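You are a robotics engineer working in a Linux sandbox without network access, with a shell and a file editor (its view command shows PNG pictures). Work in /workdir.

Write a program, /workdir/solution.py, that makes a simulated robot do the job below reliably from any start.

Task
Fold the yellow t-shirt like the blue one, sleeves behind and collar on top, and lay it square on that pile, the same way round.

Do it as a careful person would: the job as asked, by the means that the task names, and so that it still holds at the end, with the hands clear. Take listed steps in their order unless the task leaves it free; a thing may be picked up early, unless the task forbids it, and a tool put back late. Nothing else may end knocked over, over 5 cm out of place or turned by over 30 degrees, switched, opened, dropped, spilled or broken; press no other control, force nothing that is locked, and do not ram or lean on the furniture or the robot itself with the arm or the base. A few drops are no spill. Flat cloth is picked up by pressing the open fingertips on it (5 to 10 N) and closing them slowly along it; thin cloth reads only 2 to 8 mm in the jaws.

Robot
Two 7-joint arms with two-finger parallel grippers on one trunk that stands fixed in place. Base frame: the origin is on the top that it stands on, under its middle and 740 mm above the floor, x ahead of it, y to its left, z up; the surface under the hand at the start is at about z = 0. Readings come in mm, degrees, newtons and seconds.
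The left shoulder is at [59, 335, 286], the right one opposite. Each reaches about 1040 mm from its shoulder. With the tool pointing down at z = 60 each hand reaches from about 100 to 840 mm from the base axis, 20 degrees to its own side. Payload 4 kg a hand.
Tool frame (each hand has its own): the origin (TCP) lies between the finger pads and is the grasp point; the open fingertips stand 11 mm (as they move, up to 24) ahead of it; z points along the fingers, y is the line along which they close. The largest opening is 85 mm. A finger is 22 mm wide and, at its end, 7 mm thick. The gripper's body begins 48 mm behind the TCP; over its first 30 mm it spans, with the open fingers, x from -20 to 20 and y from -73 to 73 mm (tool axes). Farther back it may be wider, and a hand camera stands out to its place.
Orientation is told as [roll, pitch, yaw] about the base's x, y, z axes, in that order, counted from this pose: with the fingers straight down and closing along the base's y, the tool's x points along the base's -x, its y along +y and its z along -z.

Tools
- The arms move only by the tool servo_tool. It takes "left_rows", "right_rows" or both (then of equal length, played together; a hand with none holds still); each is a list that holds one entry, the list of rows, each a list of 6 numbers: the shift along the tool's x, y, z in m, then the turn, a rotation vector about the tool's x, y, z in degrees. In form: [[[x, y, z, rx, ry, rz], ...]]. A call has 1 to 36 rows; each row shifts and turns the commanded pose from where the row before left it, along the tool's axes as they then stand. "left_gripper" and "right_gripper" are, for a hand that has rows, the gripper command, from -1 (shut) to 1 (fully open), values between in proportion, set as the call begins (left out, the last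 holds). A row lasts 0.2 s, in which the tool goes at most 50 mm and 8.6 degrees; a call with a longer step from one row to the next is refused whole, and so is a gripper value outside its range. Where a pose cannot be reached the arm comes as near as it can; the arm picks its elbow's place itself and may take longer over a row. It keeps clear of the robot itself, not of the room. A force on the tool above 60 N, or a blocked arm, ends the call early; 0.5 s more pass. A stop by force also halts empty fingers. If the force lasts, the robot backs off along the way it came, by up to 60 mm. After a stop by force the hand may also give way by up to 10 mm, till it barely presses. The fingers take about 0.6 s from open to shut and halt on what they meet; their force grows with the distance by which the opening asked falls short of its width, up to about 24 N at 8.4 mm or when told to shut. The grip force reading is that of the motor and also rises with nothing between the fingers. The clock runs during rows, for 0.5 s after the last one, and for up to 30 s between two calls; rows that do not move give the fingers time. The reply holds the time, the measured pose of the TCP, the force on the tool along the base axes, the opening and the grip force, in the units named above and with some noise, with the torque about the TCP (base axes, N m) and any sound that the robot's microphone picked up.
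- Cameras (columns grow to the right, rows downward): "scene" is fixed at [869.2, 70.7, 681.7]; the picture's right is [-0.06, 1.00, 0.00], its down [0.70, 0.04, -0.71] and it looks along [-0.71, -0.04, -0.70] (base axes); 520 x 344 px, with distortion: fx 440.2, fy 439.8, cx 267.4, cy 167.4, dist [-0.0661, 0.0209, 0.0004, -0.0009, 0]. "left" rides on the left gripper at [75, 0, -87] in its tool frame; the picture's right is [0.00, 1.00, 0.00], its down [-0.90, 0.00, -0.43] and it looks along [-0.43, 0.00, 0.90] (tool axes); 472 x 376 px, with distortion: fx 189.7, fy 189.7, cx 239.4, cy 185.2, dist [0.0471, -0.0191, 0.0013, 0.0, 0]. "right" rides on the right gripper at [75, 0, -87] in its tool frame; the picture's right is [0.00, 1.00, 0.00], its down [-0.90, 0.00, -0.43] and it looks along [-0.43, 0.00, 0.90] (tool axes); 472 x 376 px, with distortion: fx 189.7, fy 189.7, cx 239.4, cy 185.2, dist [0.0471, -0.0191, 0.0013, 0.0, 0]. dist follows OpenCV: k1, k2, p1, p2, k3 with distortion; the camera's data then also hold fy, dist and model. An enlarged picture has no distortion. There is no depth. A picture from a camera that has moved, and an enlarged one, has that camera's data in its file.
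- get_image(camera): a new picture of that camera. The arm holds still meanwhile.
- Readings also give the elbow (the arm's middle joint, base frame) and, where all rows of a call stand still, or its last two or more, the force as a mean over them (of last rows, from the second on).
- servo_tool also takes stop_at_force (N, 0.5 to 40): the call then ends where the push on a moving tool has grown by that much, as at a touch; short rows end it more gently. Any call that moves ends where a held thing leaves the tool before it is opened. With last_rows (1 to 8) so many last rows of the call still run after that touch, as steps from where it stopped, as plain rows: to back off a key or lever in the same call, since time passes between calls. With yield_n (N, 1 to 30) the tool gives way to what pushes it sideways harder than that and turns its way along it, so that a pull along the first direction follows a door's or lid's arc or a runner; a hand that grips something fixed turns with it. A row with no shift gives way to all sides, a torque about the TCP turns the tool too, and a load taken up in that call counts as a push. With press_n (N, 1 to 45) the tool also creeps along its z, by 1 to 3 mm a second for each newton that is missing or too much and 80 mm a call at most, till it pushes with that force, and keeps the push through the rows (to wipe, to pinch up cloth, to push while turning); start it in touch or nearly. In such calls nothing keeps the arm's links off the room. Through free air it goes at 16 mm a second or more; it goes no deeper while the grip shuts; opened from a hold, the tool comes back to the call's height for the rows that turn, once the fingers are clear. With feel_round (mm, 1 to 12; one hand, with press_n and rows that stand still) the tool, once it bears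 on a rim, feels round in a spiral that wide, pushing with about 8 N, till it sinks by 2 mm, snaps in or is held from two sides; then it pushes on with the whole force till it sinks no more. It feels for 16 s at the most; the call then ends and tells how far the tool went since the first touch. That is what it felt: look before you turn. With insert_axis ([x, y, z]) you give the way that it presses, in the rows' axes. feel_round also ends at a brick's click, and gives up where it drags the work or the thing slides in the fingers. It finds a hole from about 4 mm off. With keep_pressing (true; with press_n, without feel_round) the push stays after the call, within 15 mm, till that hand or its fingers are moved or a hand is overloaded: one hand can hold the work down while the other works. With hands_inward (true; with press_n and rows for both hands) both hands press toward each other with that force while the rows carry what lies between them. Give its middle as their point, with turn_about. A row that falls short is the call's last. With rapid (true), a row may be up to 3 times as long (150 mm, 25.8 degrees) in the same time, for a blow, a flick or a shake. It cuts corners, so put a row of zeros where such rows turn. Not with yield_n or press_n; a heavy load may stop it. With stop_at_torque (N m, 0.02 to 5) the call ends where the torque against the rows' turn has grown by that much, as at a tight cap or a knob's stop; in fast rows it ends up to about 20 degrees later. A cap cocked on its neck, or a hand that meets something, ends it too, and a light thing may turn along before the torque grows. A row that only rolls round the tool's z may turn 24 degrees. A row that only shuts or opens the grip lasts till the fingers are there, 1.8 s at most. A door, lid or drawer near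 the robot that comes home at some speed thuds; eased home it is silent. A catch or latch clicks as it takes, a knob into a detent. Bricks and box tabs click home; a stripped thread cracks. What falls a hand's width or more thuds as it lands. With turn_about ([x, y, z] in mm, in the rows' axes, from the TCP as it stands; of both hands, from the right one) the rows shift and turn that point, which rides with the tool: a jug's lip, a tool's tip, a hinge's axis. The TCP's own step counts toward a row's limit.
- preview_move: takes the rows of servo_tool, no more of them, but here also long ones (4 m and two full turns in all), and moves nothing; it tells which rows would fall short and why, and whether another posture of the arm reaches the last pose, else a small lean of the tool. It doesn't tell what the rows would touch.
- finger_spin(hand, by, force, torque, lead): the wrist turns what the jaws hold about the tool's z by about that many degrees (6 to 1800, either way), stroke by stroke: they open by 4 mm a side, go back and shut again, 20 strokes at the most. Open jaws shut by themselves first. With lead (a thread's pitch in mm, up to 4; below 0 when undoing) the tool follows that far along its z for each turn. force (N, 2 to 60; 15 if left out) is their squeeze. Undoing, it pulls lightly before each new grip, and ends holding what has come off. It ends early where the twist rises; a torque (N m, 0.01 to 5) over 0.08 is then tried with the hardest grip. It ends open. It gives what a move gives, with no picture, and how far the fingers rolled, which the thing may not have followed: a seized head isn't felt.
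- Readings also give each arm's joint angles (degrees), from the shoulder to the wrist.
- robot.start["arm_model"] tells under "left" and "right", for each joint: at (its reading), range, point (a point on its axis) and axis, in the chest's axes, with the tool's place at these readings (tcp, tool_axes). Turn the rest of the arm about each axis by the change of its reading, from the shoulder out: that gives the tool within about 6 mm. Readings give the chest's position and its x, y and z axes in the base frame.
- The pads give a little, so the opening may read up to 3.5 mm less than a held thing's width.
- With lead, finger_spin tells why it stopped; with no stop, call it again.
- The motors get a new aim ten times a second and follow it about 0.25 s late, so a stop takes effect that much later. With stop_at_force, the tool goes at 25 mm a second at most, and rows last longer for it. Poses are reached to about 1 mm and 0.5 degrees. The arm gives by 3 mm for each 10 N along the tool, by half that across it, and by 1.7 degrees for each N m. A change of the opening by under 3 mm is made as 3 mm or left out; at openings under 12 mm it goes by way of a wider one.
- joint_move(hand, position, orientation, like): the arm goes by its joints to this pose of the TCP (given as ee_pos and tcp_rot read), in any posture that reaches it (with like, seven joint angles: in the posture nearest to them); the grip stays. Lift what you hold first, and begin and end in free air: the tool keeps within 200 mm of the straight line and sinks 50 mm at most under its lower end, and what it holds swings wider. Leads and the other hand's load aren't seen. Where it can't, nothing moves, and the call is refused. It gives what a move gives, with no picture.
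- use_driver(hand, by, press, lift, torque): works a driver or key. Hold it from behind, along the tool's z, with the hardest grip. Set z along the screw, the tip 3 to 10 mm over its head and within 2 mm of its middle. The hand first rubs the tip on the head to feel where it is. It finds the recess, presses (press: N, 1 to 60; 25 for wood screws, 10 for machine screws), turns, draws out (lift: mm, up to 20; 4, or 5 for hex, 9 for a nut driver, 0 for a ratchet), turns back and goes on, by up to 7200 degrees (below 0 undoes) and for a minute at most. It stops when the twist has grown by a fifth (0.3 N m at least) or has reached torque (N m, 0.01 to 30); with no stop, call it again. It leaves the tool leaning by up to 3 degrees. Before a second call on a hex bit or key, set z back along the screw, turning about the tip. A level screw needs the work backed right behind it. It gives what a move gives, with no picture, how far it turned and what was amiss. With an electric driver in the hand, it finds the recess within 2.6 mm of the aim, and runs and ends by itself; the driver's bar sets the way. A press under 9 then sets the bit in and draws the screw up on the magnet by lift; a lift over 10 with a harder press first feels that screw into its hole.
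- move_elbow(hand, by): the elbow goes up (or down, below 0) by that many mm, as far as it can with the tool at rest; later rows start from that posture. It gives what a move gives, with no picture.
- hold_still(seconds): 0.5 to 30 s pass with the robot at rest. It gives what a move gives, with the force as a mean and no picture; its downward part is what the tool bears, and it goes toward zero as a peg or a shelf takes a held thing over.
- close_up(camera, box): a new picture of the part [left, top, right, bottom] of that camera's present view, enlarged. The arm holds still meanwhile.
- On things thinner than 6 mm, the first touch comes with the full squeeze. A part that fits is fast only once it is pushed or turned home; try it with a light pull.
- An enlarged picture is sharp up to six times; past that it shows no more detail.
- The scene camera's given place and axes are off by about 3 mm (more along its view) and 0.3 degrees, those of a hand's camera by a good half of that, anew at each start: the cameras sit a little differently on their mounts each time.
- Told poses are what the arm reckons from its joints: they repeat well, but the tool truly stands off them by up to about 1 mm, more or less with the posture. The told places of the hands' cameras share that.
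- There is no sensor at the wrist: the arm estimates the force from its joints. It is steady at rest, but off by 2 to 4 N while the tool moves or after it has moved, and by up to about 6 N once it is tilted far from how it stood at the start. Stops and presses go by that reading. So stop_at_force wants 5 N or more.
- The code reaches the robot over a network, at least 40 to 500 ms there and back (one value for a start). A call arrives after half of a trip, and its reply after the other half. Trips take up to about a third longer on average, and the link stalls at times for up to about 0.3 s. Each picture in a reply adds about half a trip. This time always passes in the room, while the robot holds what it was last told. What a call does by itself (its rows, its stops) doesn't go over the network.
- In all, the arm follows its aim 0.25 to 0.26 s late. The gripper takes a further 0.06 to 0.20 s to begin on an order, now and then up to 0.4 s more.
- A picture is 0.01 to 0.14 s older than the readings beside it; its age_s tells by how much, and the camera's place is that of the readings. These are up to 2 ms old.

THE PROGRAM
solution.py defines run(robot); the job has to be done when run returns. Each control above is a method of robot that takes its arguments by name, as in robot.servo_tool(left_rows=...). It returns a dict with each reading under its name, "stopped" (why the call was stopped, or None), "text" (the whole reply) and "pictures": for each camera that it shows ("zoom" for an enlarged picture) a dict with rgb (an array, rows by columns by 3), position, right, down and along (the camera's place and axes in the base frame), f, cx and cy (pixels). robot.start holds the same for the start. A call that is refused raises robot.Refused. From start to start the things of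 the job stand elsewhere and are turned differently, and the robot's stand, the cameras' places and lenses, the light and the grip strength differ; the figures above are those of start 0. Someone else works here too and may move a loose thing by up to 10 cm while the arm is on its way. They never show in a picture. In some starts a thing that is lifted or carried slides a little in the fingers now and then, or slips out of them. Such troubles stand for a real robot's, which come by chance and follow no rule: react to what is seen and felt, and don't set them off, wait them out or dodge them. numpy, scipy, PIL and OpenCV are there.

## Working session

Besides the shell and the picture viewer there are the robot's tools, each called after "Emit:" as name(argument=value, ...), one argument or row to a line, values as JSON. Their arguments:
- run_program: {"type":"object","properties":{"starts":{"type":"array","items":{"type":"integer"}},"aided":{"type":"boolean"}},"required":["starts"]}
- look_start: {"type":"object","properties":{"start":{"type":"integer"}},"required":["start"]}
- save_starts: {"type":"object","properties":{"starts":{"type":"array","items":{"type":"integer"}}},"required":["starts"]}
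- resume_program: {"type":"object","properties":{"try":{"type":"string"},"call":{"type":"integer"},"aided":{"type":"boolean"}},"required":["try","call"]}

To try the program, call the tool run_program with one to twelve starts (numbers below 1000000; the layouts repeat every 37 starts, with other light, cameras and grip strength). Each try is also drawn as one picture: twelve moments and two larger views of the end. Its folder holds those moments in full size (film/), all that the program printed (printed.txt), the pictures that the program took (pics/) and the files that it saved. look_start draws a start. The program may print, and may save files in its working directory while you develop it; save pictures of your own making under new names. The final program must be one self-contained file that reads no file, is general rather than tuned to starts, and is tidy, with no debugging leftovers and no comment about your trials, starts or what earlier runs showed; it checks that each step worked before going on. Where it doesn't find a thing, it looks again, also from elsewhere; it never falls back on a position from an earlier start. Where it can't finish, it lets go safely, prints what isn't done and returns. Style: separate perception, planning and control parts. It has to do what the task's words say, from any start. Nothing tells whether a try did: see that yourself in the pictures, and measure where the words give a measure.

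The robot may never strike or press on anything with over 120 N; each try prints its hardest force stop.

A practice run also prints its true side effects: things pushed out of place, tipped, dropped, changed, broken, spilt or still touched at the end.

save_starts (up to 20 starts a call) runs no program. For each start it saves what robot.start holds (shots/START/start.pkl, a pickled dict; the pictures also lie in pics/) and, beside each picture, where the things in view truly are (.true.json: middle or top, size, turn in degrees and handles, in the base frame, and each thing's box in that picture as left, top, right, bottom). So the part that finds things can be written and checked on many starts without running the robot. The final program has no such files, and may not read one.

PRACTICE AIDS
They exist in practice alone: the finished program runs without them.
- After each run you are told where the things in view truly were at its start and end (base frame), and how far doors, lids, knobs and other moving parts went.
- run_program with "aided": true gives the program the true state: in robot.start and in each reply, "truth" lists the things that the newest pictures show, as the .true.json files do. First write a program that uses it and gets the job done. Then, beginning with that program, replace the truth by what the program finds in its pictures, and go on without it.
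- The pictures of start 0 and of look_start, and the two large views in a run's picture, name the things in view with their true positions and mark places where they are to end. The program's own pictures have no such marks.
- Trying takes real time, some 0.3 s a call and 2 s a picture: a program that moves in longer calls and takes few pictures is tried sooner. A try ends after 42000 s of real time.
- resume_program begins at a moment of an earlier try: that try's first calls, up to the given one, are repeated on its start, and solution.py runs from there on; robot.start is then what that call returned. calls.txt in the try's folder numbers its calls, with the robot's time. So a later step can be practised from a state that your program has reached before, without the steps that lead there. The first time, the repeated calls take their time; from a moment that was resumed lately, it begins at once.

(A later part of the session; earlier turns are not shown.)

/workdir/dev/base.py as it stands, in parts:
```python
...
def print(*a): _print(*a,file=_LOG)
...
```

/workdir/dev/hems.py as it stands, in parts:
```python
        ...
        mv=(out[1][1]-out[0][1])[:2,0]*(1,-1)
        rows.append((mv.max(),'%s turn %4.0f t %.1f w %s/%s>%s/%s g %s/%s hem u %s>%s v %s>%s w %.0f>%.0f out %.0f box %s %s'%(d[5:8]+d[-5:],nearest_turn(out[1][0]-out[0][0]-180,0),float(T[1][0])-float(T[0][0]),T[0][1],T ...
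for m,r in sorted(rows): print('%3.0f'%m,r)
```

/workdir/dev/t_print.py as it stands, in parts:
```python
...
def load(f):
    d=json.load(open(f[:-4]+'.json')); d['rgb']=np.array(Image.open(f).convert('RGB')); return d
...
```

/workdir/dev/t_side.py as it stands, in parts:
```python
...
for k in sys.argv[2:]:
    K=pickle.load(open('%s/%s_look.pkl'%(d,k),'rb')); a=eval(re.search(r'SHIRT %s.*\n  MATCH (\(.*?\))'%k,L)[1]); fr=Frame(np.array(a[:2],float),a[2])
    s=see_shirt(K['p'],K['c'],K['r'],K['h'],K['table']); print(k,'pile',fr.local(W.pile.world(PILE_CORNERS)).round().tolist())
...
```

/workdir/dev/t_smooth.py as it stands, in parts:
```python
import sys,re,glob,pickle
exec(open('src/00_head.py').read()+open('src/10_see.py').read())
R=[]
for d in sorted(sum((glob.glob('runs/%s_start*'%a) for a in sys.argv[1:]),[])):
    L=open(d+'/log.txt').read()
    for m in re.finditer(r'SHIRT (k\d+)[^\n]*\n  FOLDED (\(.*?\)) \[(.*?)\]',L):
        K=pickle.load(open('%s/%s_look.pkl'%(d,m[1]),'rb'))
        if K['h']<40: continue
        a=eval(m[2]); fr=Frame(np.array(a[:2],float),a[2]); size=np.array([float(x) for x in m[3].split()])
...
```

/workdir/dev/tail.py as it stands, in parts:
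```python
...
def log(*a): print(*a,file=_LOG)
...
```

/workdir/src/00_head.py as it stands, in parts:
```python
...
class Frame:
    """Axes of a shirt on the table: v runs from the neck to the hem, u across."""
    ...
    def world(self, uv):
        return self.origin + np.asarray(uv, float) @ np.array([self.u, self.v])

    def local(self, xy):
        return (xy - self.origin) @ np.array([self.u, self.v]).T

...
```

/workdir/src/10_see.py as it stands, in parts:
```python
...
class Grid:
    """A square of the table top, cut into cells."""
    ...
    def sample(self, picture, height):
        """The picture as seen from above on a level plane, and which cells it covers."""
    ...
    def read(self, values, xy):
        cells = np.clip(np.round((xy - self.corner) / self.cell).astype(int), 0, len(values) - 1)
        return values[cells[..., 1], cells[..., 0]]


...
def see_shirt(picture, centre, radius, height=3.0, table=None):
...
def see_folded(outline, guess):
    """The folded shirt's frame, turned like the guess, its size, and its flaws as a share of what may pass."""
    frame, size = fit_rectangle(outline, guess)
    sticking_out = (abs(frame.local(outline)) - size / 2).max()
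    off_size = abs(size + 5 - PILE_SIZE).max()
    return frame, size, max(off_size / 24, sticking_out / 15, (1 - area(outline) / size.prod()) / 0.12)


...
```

View /workdir/tmp/b.png

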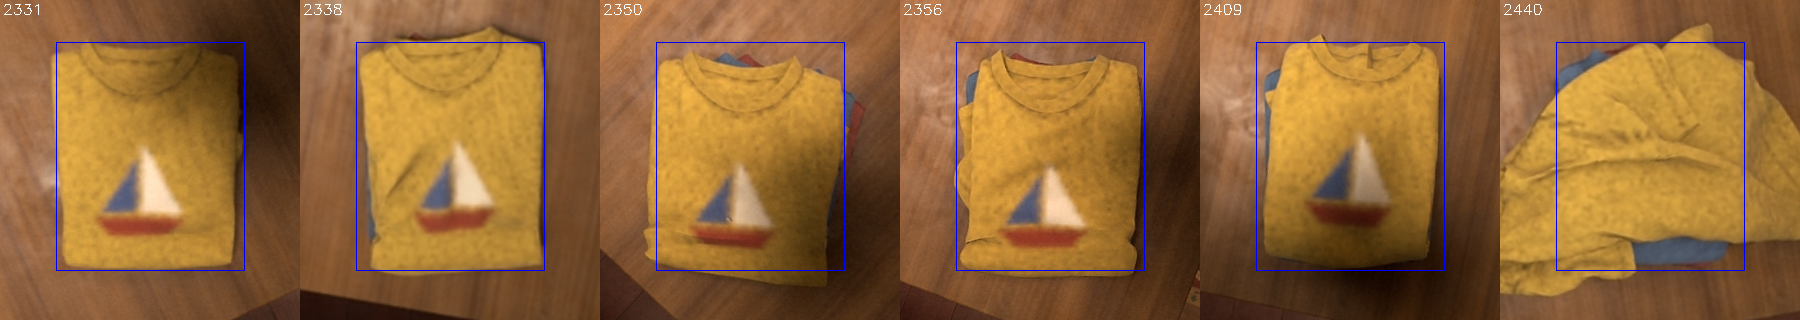

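View /workdir/tmp/a.png

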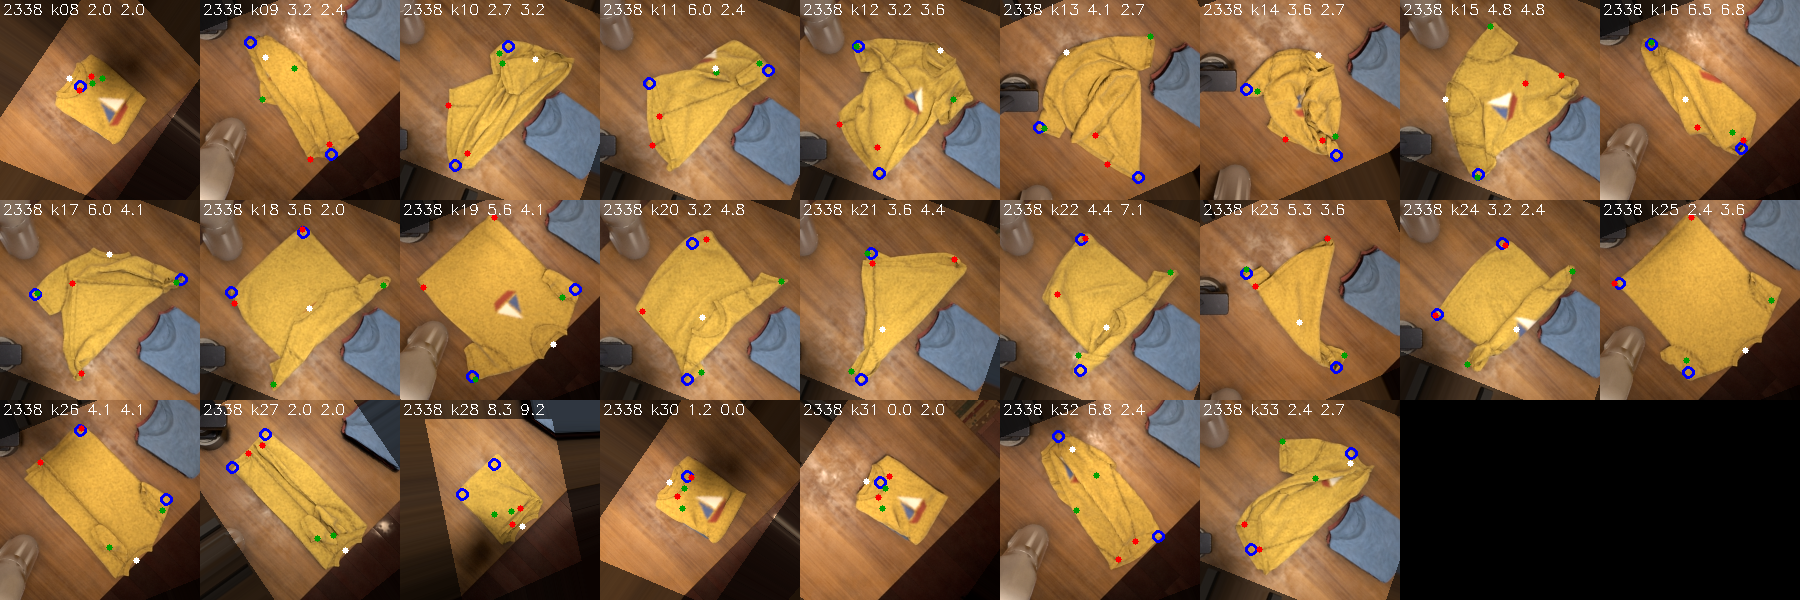

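```bash
cd /workdir && awk '/^# 176 /,/^# 226 /' runs/041_start2440/log.txt | grep -v "joint\|pic" | cut -c1-170; grep -n "^# 4[0-6] " runs/041_start2440/log.txt | cut -c1-150;  python3 dev/shakes.py tmp/a.png 7 2.4 runs/041_start2440:2-18
```

```text
  SHIRT k14 (74189, True, 0, 4046)
  HEM None
== SPREAD [[387.0, 238.0], [199.0, 14.0]] cost 20.2 plan 0.2 (222,306,305.0) 180 3s
== take cost 0.2 {'left': [387, 238, 0, 50, 0, 0], 'right': [199, 14, 0, 50, 0, 0]}
# 183 servo 2s t 518.0  l[386, 237, 54] F[1.5, -0.2, 0.8] w34.3 g0 r[198, 15, 55] F[-2.1, -2.9, 0.0] w34.3 g0
# 184 servo 8s t 519.1  l[387, 237, 26] F[-0.6, -0.9, 3.4] w34.3 g0 r[198, 15, 25] F[-2.5, -1.9, 2.8] w34.8 g0
# 185 servo 94s t 525.6  l[388, 237, 26] F[2.0, -1.5, 3.0] w2.4 g44 r[199, 16, 26] F[-1.6, -1.6, 4.0] w4.1 g9
# 186 servo 48s t 529.7  l[338, 396, 404] F[0.9, -1.2, -0.3] w2.4 g44 r[106, 208, 406] F[-1.9, -1.4, -1.2] w4.1 g8
# 187 servo 37s t 533.6 STOP stopped in row 2 (right hand): the force on the tool changed l[380, 426, 359] F[-1.9, -1.3, -0.7] w2.4 g44 r[60, 190, 362] F[2.4, -0.2, -0.3]
# 188 servo 31s t 536.5  l[542, 185, 32] F[-3.8, -0.3, -0.1] w2.4 g44 r[224, -34, 35] F[1.6, 2.1, 0.1] w4.1 g8
# 189 servo 17s t 539.3  l[542, 188, 204] F[0.7, -0.8, -1.7] w28.4 g0 r[223, -33, 202] F[-2.4, -2.1, -0.1] w28.1 g0
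  SHIRT k15 (112037, True, 0, 4666)
  HEM [[561.0, 189.0], [385.0, 432.0]]
== HEMLAY 1s up False cost 27.8 plan 4.0 (31,31,35.0) rest None roll 376
== take cost 4.0 {'right': [550, 197, 3, -54, -9, 13], 'left': [381, 430, 3, -54, -11, 15]}
# 198 servo 2s t 565.6  l[385, 424, 56] F[0.9, 0.1, -0.5] w34.3 g0 r[553, 191, 57] F[-1.0, -2.0, -1.6] w34.0 g0
# 199 servo 7s t 566.9  l[386, 424, 27] F[-0.2, -1.1, 2.7] w34.3 g0 r[553, 192, 27] F[-1.9, -1.5, 0.9] w34.0 g0
# 200 servo 29s t 569.0  l[386, 424, 28] F[0.8, -2.1, 4.1] w1.6 g43 r[553, 192, 29] F[-1.5, -2.7, 2.8] w1.9 g44
# 201 servo 140s t 577.6  l[287, 391, 34] F[0.0, -0.3, -0.8] w1.6 g44 r[456, 148, 32] F[-2.3, -1.5, 1.0] w1.9 g44
# 202 servo 31s t 580.5  l[318, 404, 201] F[-0.5, 0.0, -1.6] w27.5 g0 r[484, 166, 201] F[-1.7, -1.5, -0.2] w28.1 g0
  SHIRT k16 (90499, True, 0, 3255)
  MATCH (70,65,33.3) 66.1 113.9 [-238.  102.]
  flaw 6.48
  HEM None
== SPREAD [[130.0, 35.0], [294.0, 388.0]] cost 20.2 plan 0.4 (222,306,305.0) 180 5s
== take cost 0.4 {'right': [130, 35, 0, 65, 0, 0], 'left': [292, 383, 2, 65, -4, -9]}
# 211 servo 1s t 611.7  l[293, 386, 55] F[0.3, -0.8, -1.5] w33.5 g0 r[129, 35, 54] F[-2.4, -2.4, -0.4] w34.0 g0
# 212 servo 6s t 612.8  l[294, 386, 26] F[0.3, -0.8, 1.2] w33.5 g0 r[130, 35, 25] F[-0.3, -2.0, 3.3] w34.0 g1
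# 213 servo 37s t 615.6  l[293, 386, 26] F[1.0, -1.1, 2.1] w2.4 g44 r[129, 36, 26] F[-1.2, -1.6, 6.8] w3.2 g43
# 214 servo 46s t 619.7  l[371, 420, 404] F[1.0, -0.2, -1.2] w2.4 g44 r[63, 202, 404] F[-2.2, -3.5, -1.3] w3.2 g44
# 215 servo 50s t 623.6  l[403, 443, 335] F[-2.5, -2.5, 0.7] w2.4 g44 r[33, 181, 336] F[1.5, -1.2, -1.3] w3.2 g44
# 216 servo 33s t 626.5  l[568, 205, 31] F[-5.7, -2.9, -0.1] w2.4 g44 r[197, -51, 35] F[2.1, 3.6, 2.8] w3.2 g43
# 217 servo 24s t 629.3  l[570, 209, 202] F[0.6, -1.0, -0.4] w28.4 g0 r[196, -54, 202] F[-0.6, -0.6, 0.5] w28.4 g0
  SHIRT k17 (91883, True, 0, 5268)
  HEM None
== SPREAD [[355.0, 331.0], [196.0, -59.0]] cost 20.2 plan 0.3 (222,306,305.0) 180 5s
== take cost 0.3 {'left': [355, 331, 0, 68, 0, 0], 'right': [196, -59, 0, 68, 0, 0]}
# 226 servo 2s t 656.2  l[356, 331, 55] F[0.8, -0.7, -2.0] w34.3 g0 r[195, -58, 54] F[-0.8, -1.3, -1.0] w34.3 g0
48:# 40 joint 4s t 131.0  l[380, 520, 323] F[1.0, -1.6, -1.8] w27.5 g0
49:# 41 pic right {'top_z': 53.0, 'lies_open': 0.92, 'own_corners': [[222.0, -43.0, 3.0], [17.0, 197.0, 9.0], [216.0, 481.0, 8.0], [479.0, 106.0, 3.0]
59:# 43 joint 5s t 138.8  l[474, 157, 194] F[0.7, -1.3, -1.1] w27.5 g0
60:# 44 joint 3s t 142.8  r[217, -27, 194] F[-1.8, -2.5, 1.2] w28.4 g0
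61:# 45 pic left {'top_z': 53.0, 'lies_open': 0.92, 'own_corners': [[222.0, -43.0, 3.0], [17.0, 197.0, 9.0], [216.0, 481.0, 8.0], [479.0, 106.0, 3.0]]
62:# 46 pic right {'top_z': 53.0, 'lies_open': 0.92, 'own_corners': [[222.0, -43.0, 3.0], [17.0, 197.0, 9.0], [216.0, 481.0, 8.0], [479.0, 106.0, 3.0]
```

View /workdir/tmp/a.png

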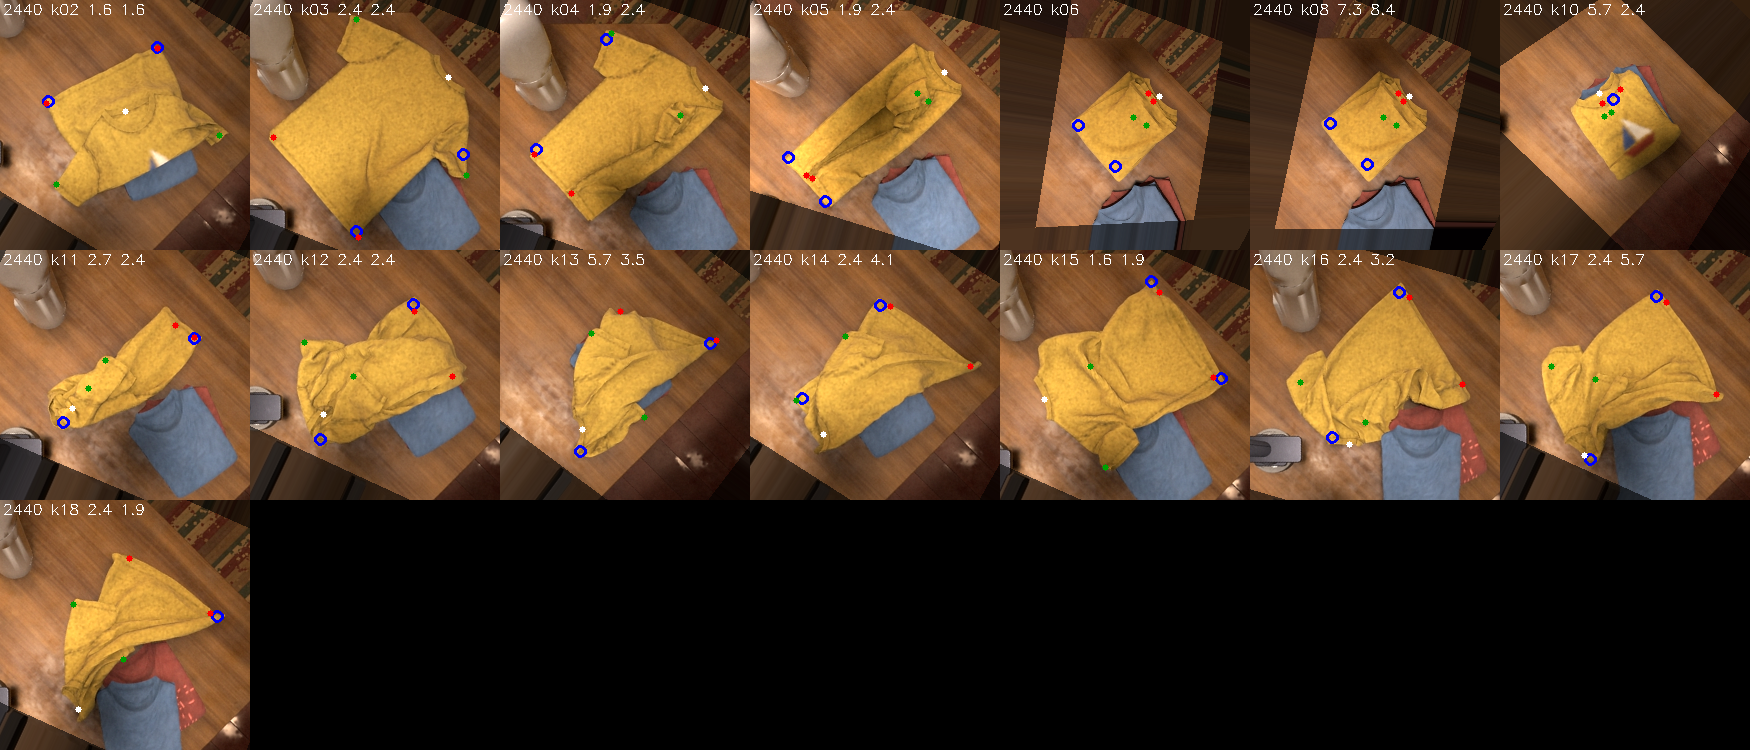

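```bash
cd /workdir && cat > dev/outs.py <<'EOF'
"""outs.py RUNS: strip, package before and after the carry, for those that stick out most"""
import sys,re,glob,pickle,numpy as np,cv2
exec(open('src/00_head.py').read()+open('src/10_see.py').read())
R=[]
for d in sorted(sum((glob.glob('runs/%s_start*'%a) for a in sys.argv[1:]),[])):
    L=open(d+'/log.txt').read(); F=list(re.finditer(r'SHIRT (k\d+)[^\n]*\n  (FOLDED|MATCH) \((.*?)\)',L))
    for i in range(2,len(F)):
        if F[i][2]!='FOLDED' or F[i-1][2]!='FOLDED': continue
        ms=[[m for m in F[:i] if m[2]=='MATCH'][-1],F[i-1],F[i]]; K=[pickle.load(open('%s/%s_look.pkl'%(d,m[1]),'rb')) for m in ms]
        if K[2]['h']<40: continue
        T=[]
        for n,(m,k) in enumerate(zip(ms,K)):
            a=[float(x) for x in m[3].split(',')]; fr=Frame(np.array(a[:2]),a[2]); c=2.0 if n==0 else 1.0; v0=-20 if n==0 else -130; c=1.85 if n==0 else 1.0
            sg=-1 if n==2 else 1
            g=Grid((0,0),1,1); uu,vv=np.meshgrid(np.arange(-60,60)*c if n==0 else np.arange(-120,120),v0+np.arange(260)*c); g.points=fr.world(np.stack([uu*sg,vv],-1)); rgb,_=g.sample(k['p'],k['h'])
            im=np.ascontiguousarray(np.clip(rgb*215/np.percentile(rgb,98),0,255).astype('u1')[...,::-1])
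            y=[t for t in k['truth'] or [] if 'yellow' in t['name']]
            for j,p in enumerate(y[0]['own_corners'] if y else []): cv2.circle(im,tuple(np.round((fr.local(np.array(p[:2]))*(sg,1)-(uu[0,0],v0))/c).astype(int).tolist()),2,[(0,0,255),(0,160,0)][j//2],-1)
            T.append(im)
        o=see_shirt(k['p'],k['c'],k['r'],k['h'],k['table']).outline; f,size,_=see_folded(o,fr); out=(abs(f.local(o))-size/2).max()
        cv2.putText(T[1],d[-4:]+' out %.0f'%out,(2,12),0,.45,(255,255,255)); R.append((out,np.hstack(T)))
R.sort(key=lambda e:-e[0]); print([round(e[0]) for e in R]); T=[e[1] for e in R[:12]]
cv2.imwrite('tmp/a.png',np.vstack([np.hstack(T[i:i+3]) for i in range(0,12,3)]))
EOF
python3 dev/outs.py 033 034 035 036 040 041
```

```text
[23, 17, 16, 15, 13, 12, 11, 11, 11, 11, 10, 9, 9, 9, 8, 8, 8, 7, 7, 7, 7, 7, 7, 7, 7, 6, 6, 6, 6, 6, 6, 6, 6, 6, 6, 6, 6, 6, 6, 6, 6, 5, 5, 5, 5, 5, 5, 5, 5, 5, 5, 5, 5, 4, 4, 4, 4, 3, 3]
```

View /workdir/tmp/a.png

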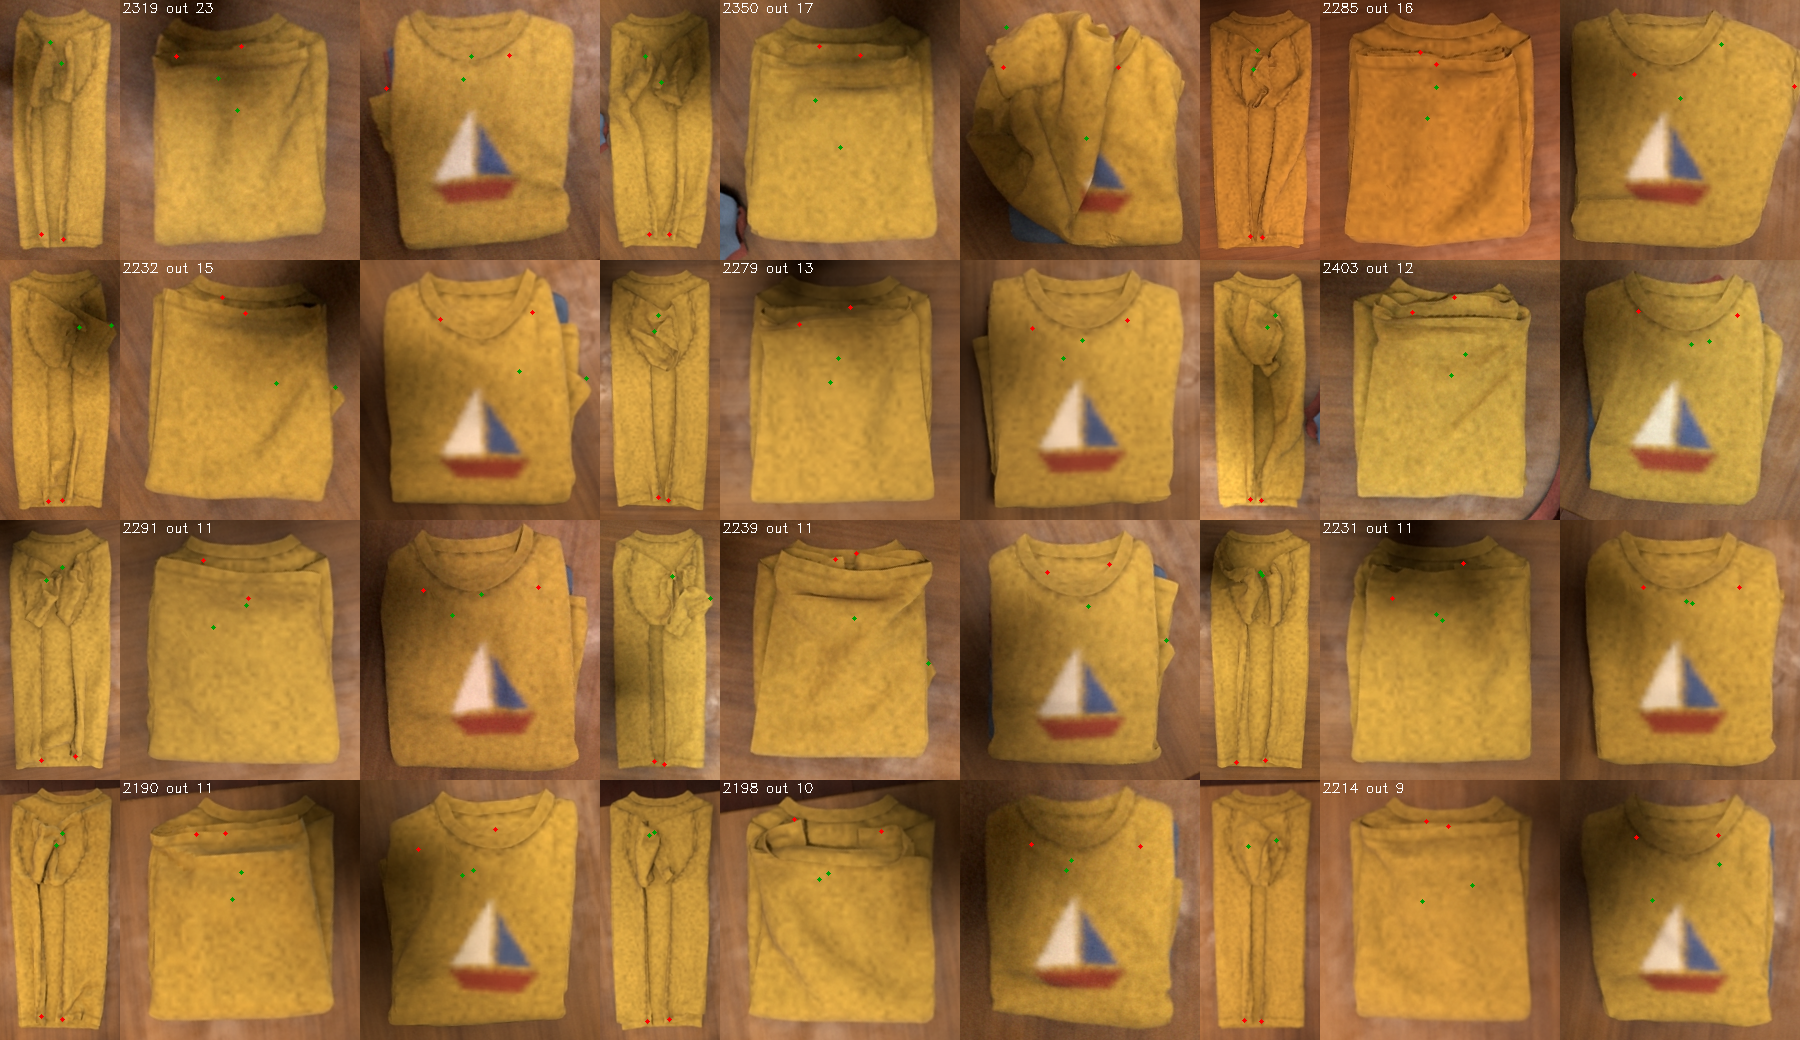

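```bash
cd /workdir && ls && wc -l src/*.py
```

```text
dev
pics
runs
shots
solution.py
src
src_bak1
src_bak2
src_bak3
src_bak4
src_bak5
src_bak6
start0
tmp
  106 src/00_head.py
  417 src/10_see.py
  265 src/20_arm.py
  175 src/30_moves.py
  214 src/35_choose.py
  155 src/40_arms.py
  346 src/50_job.py
 1678 total
```

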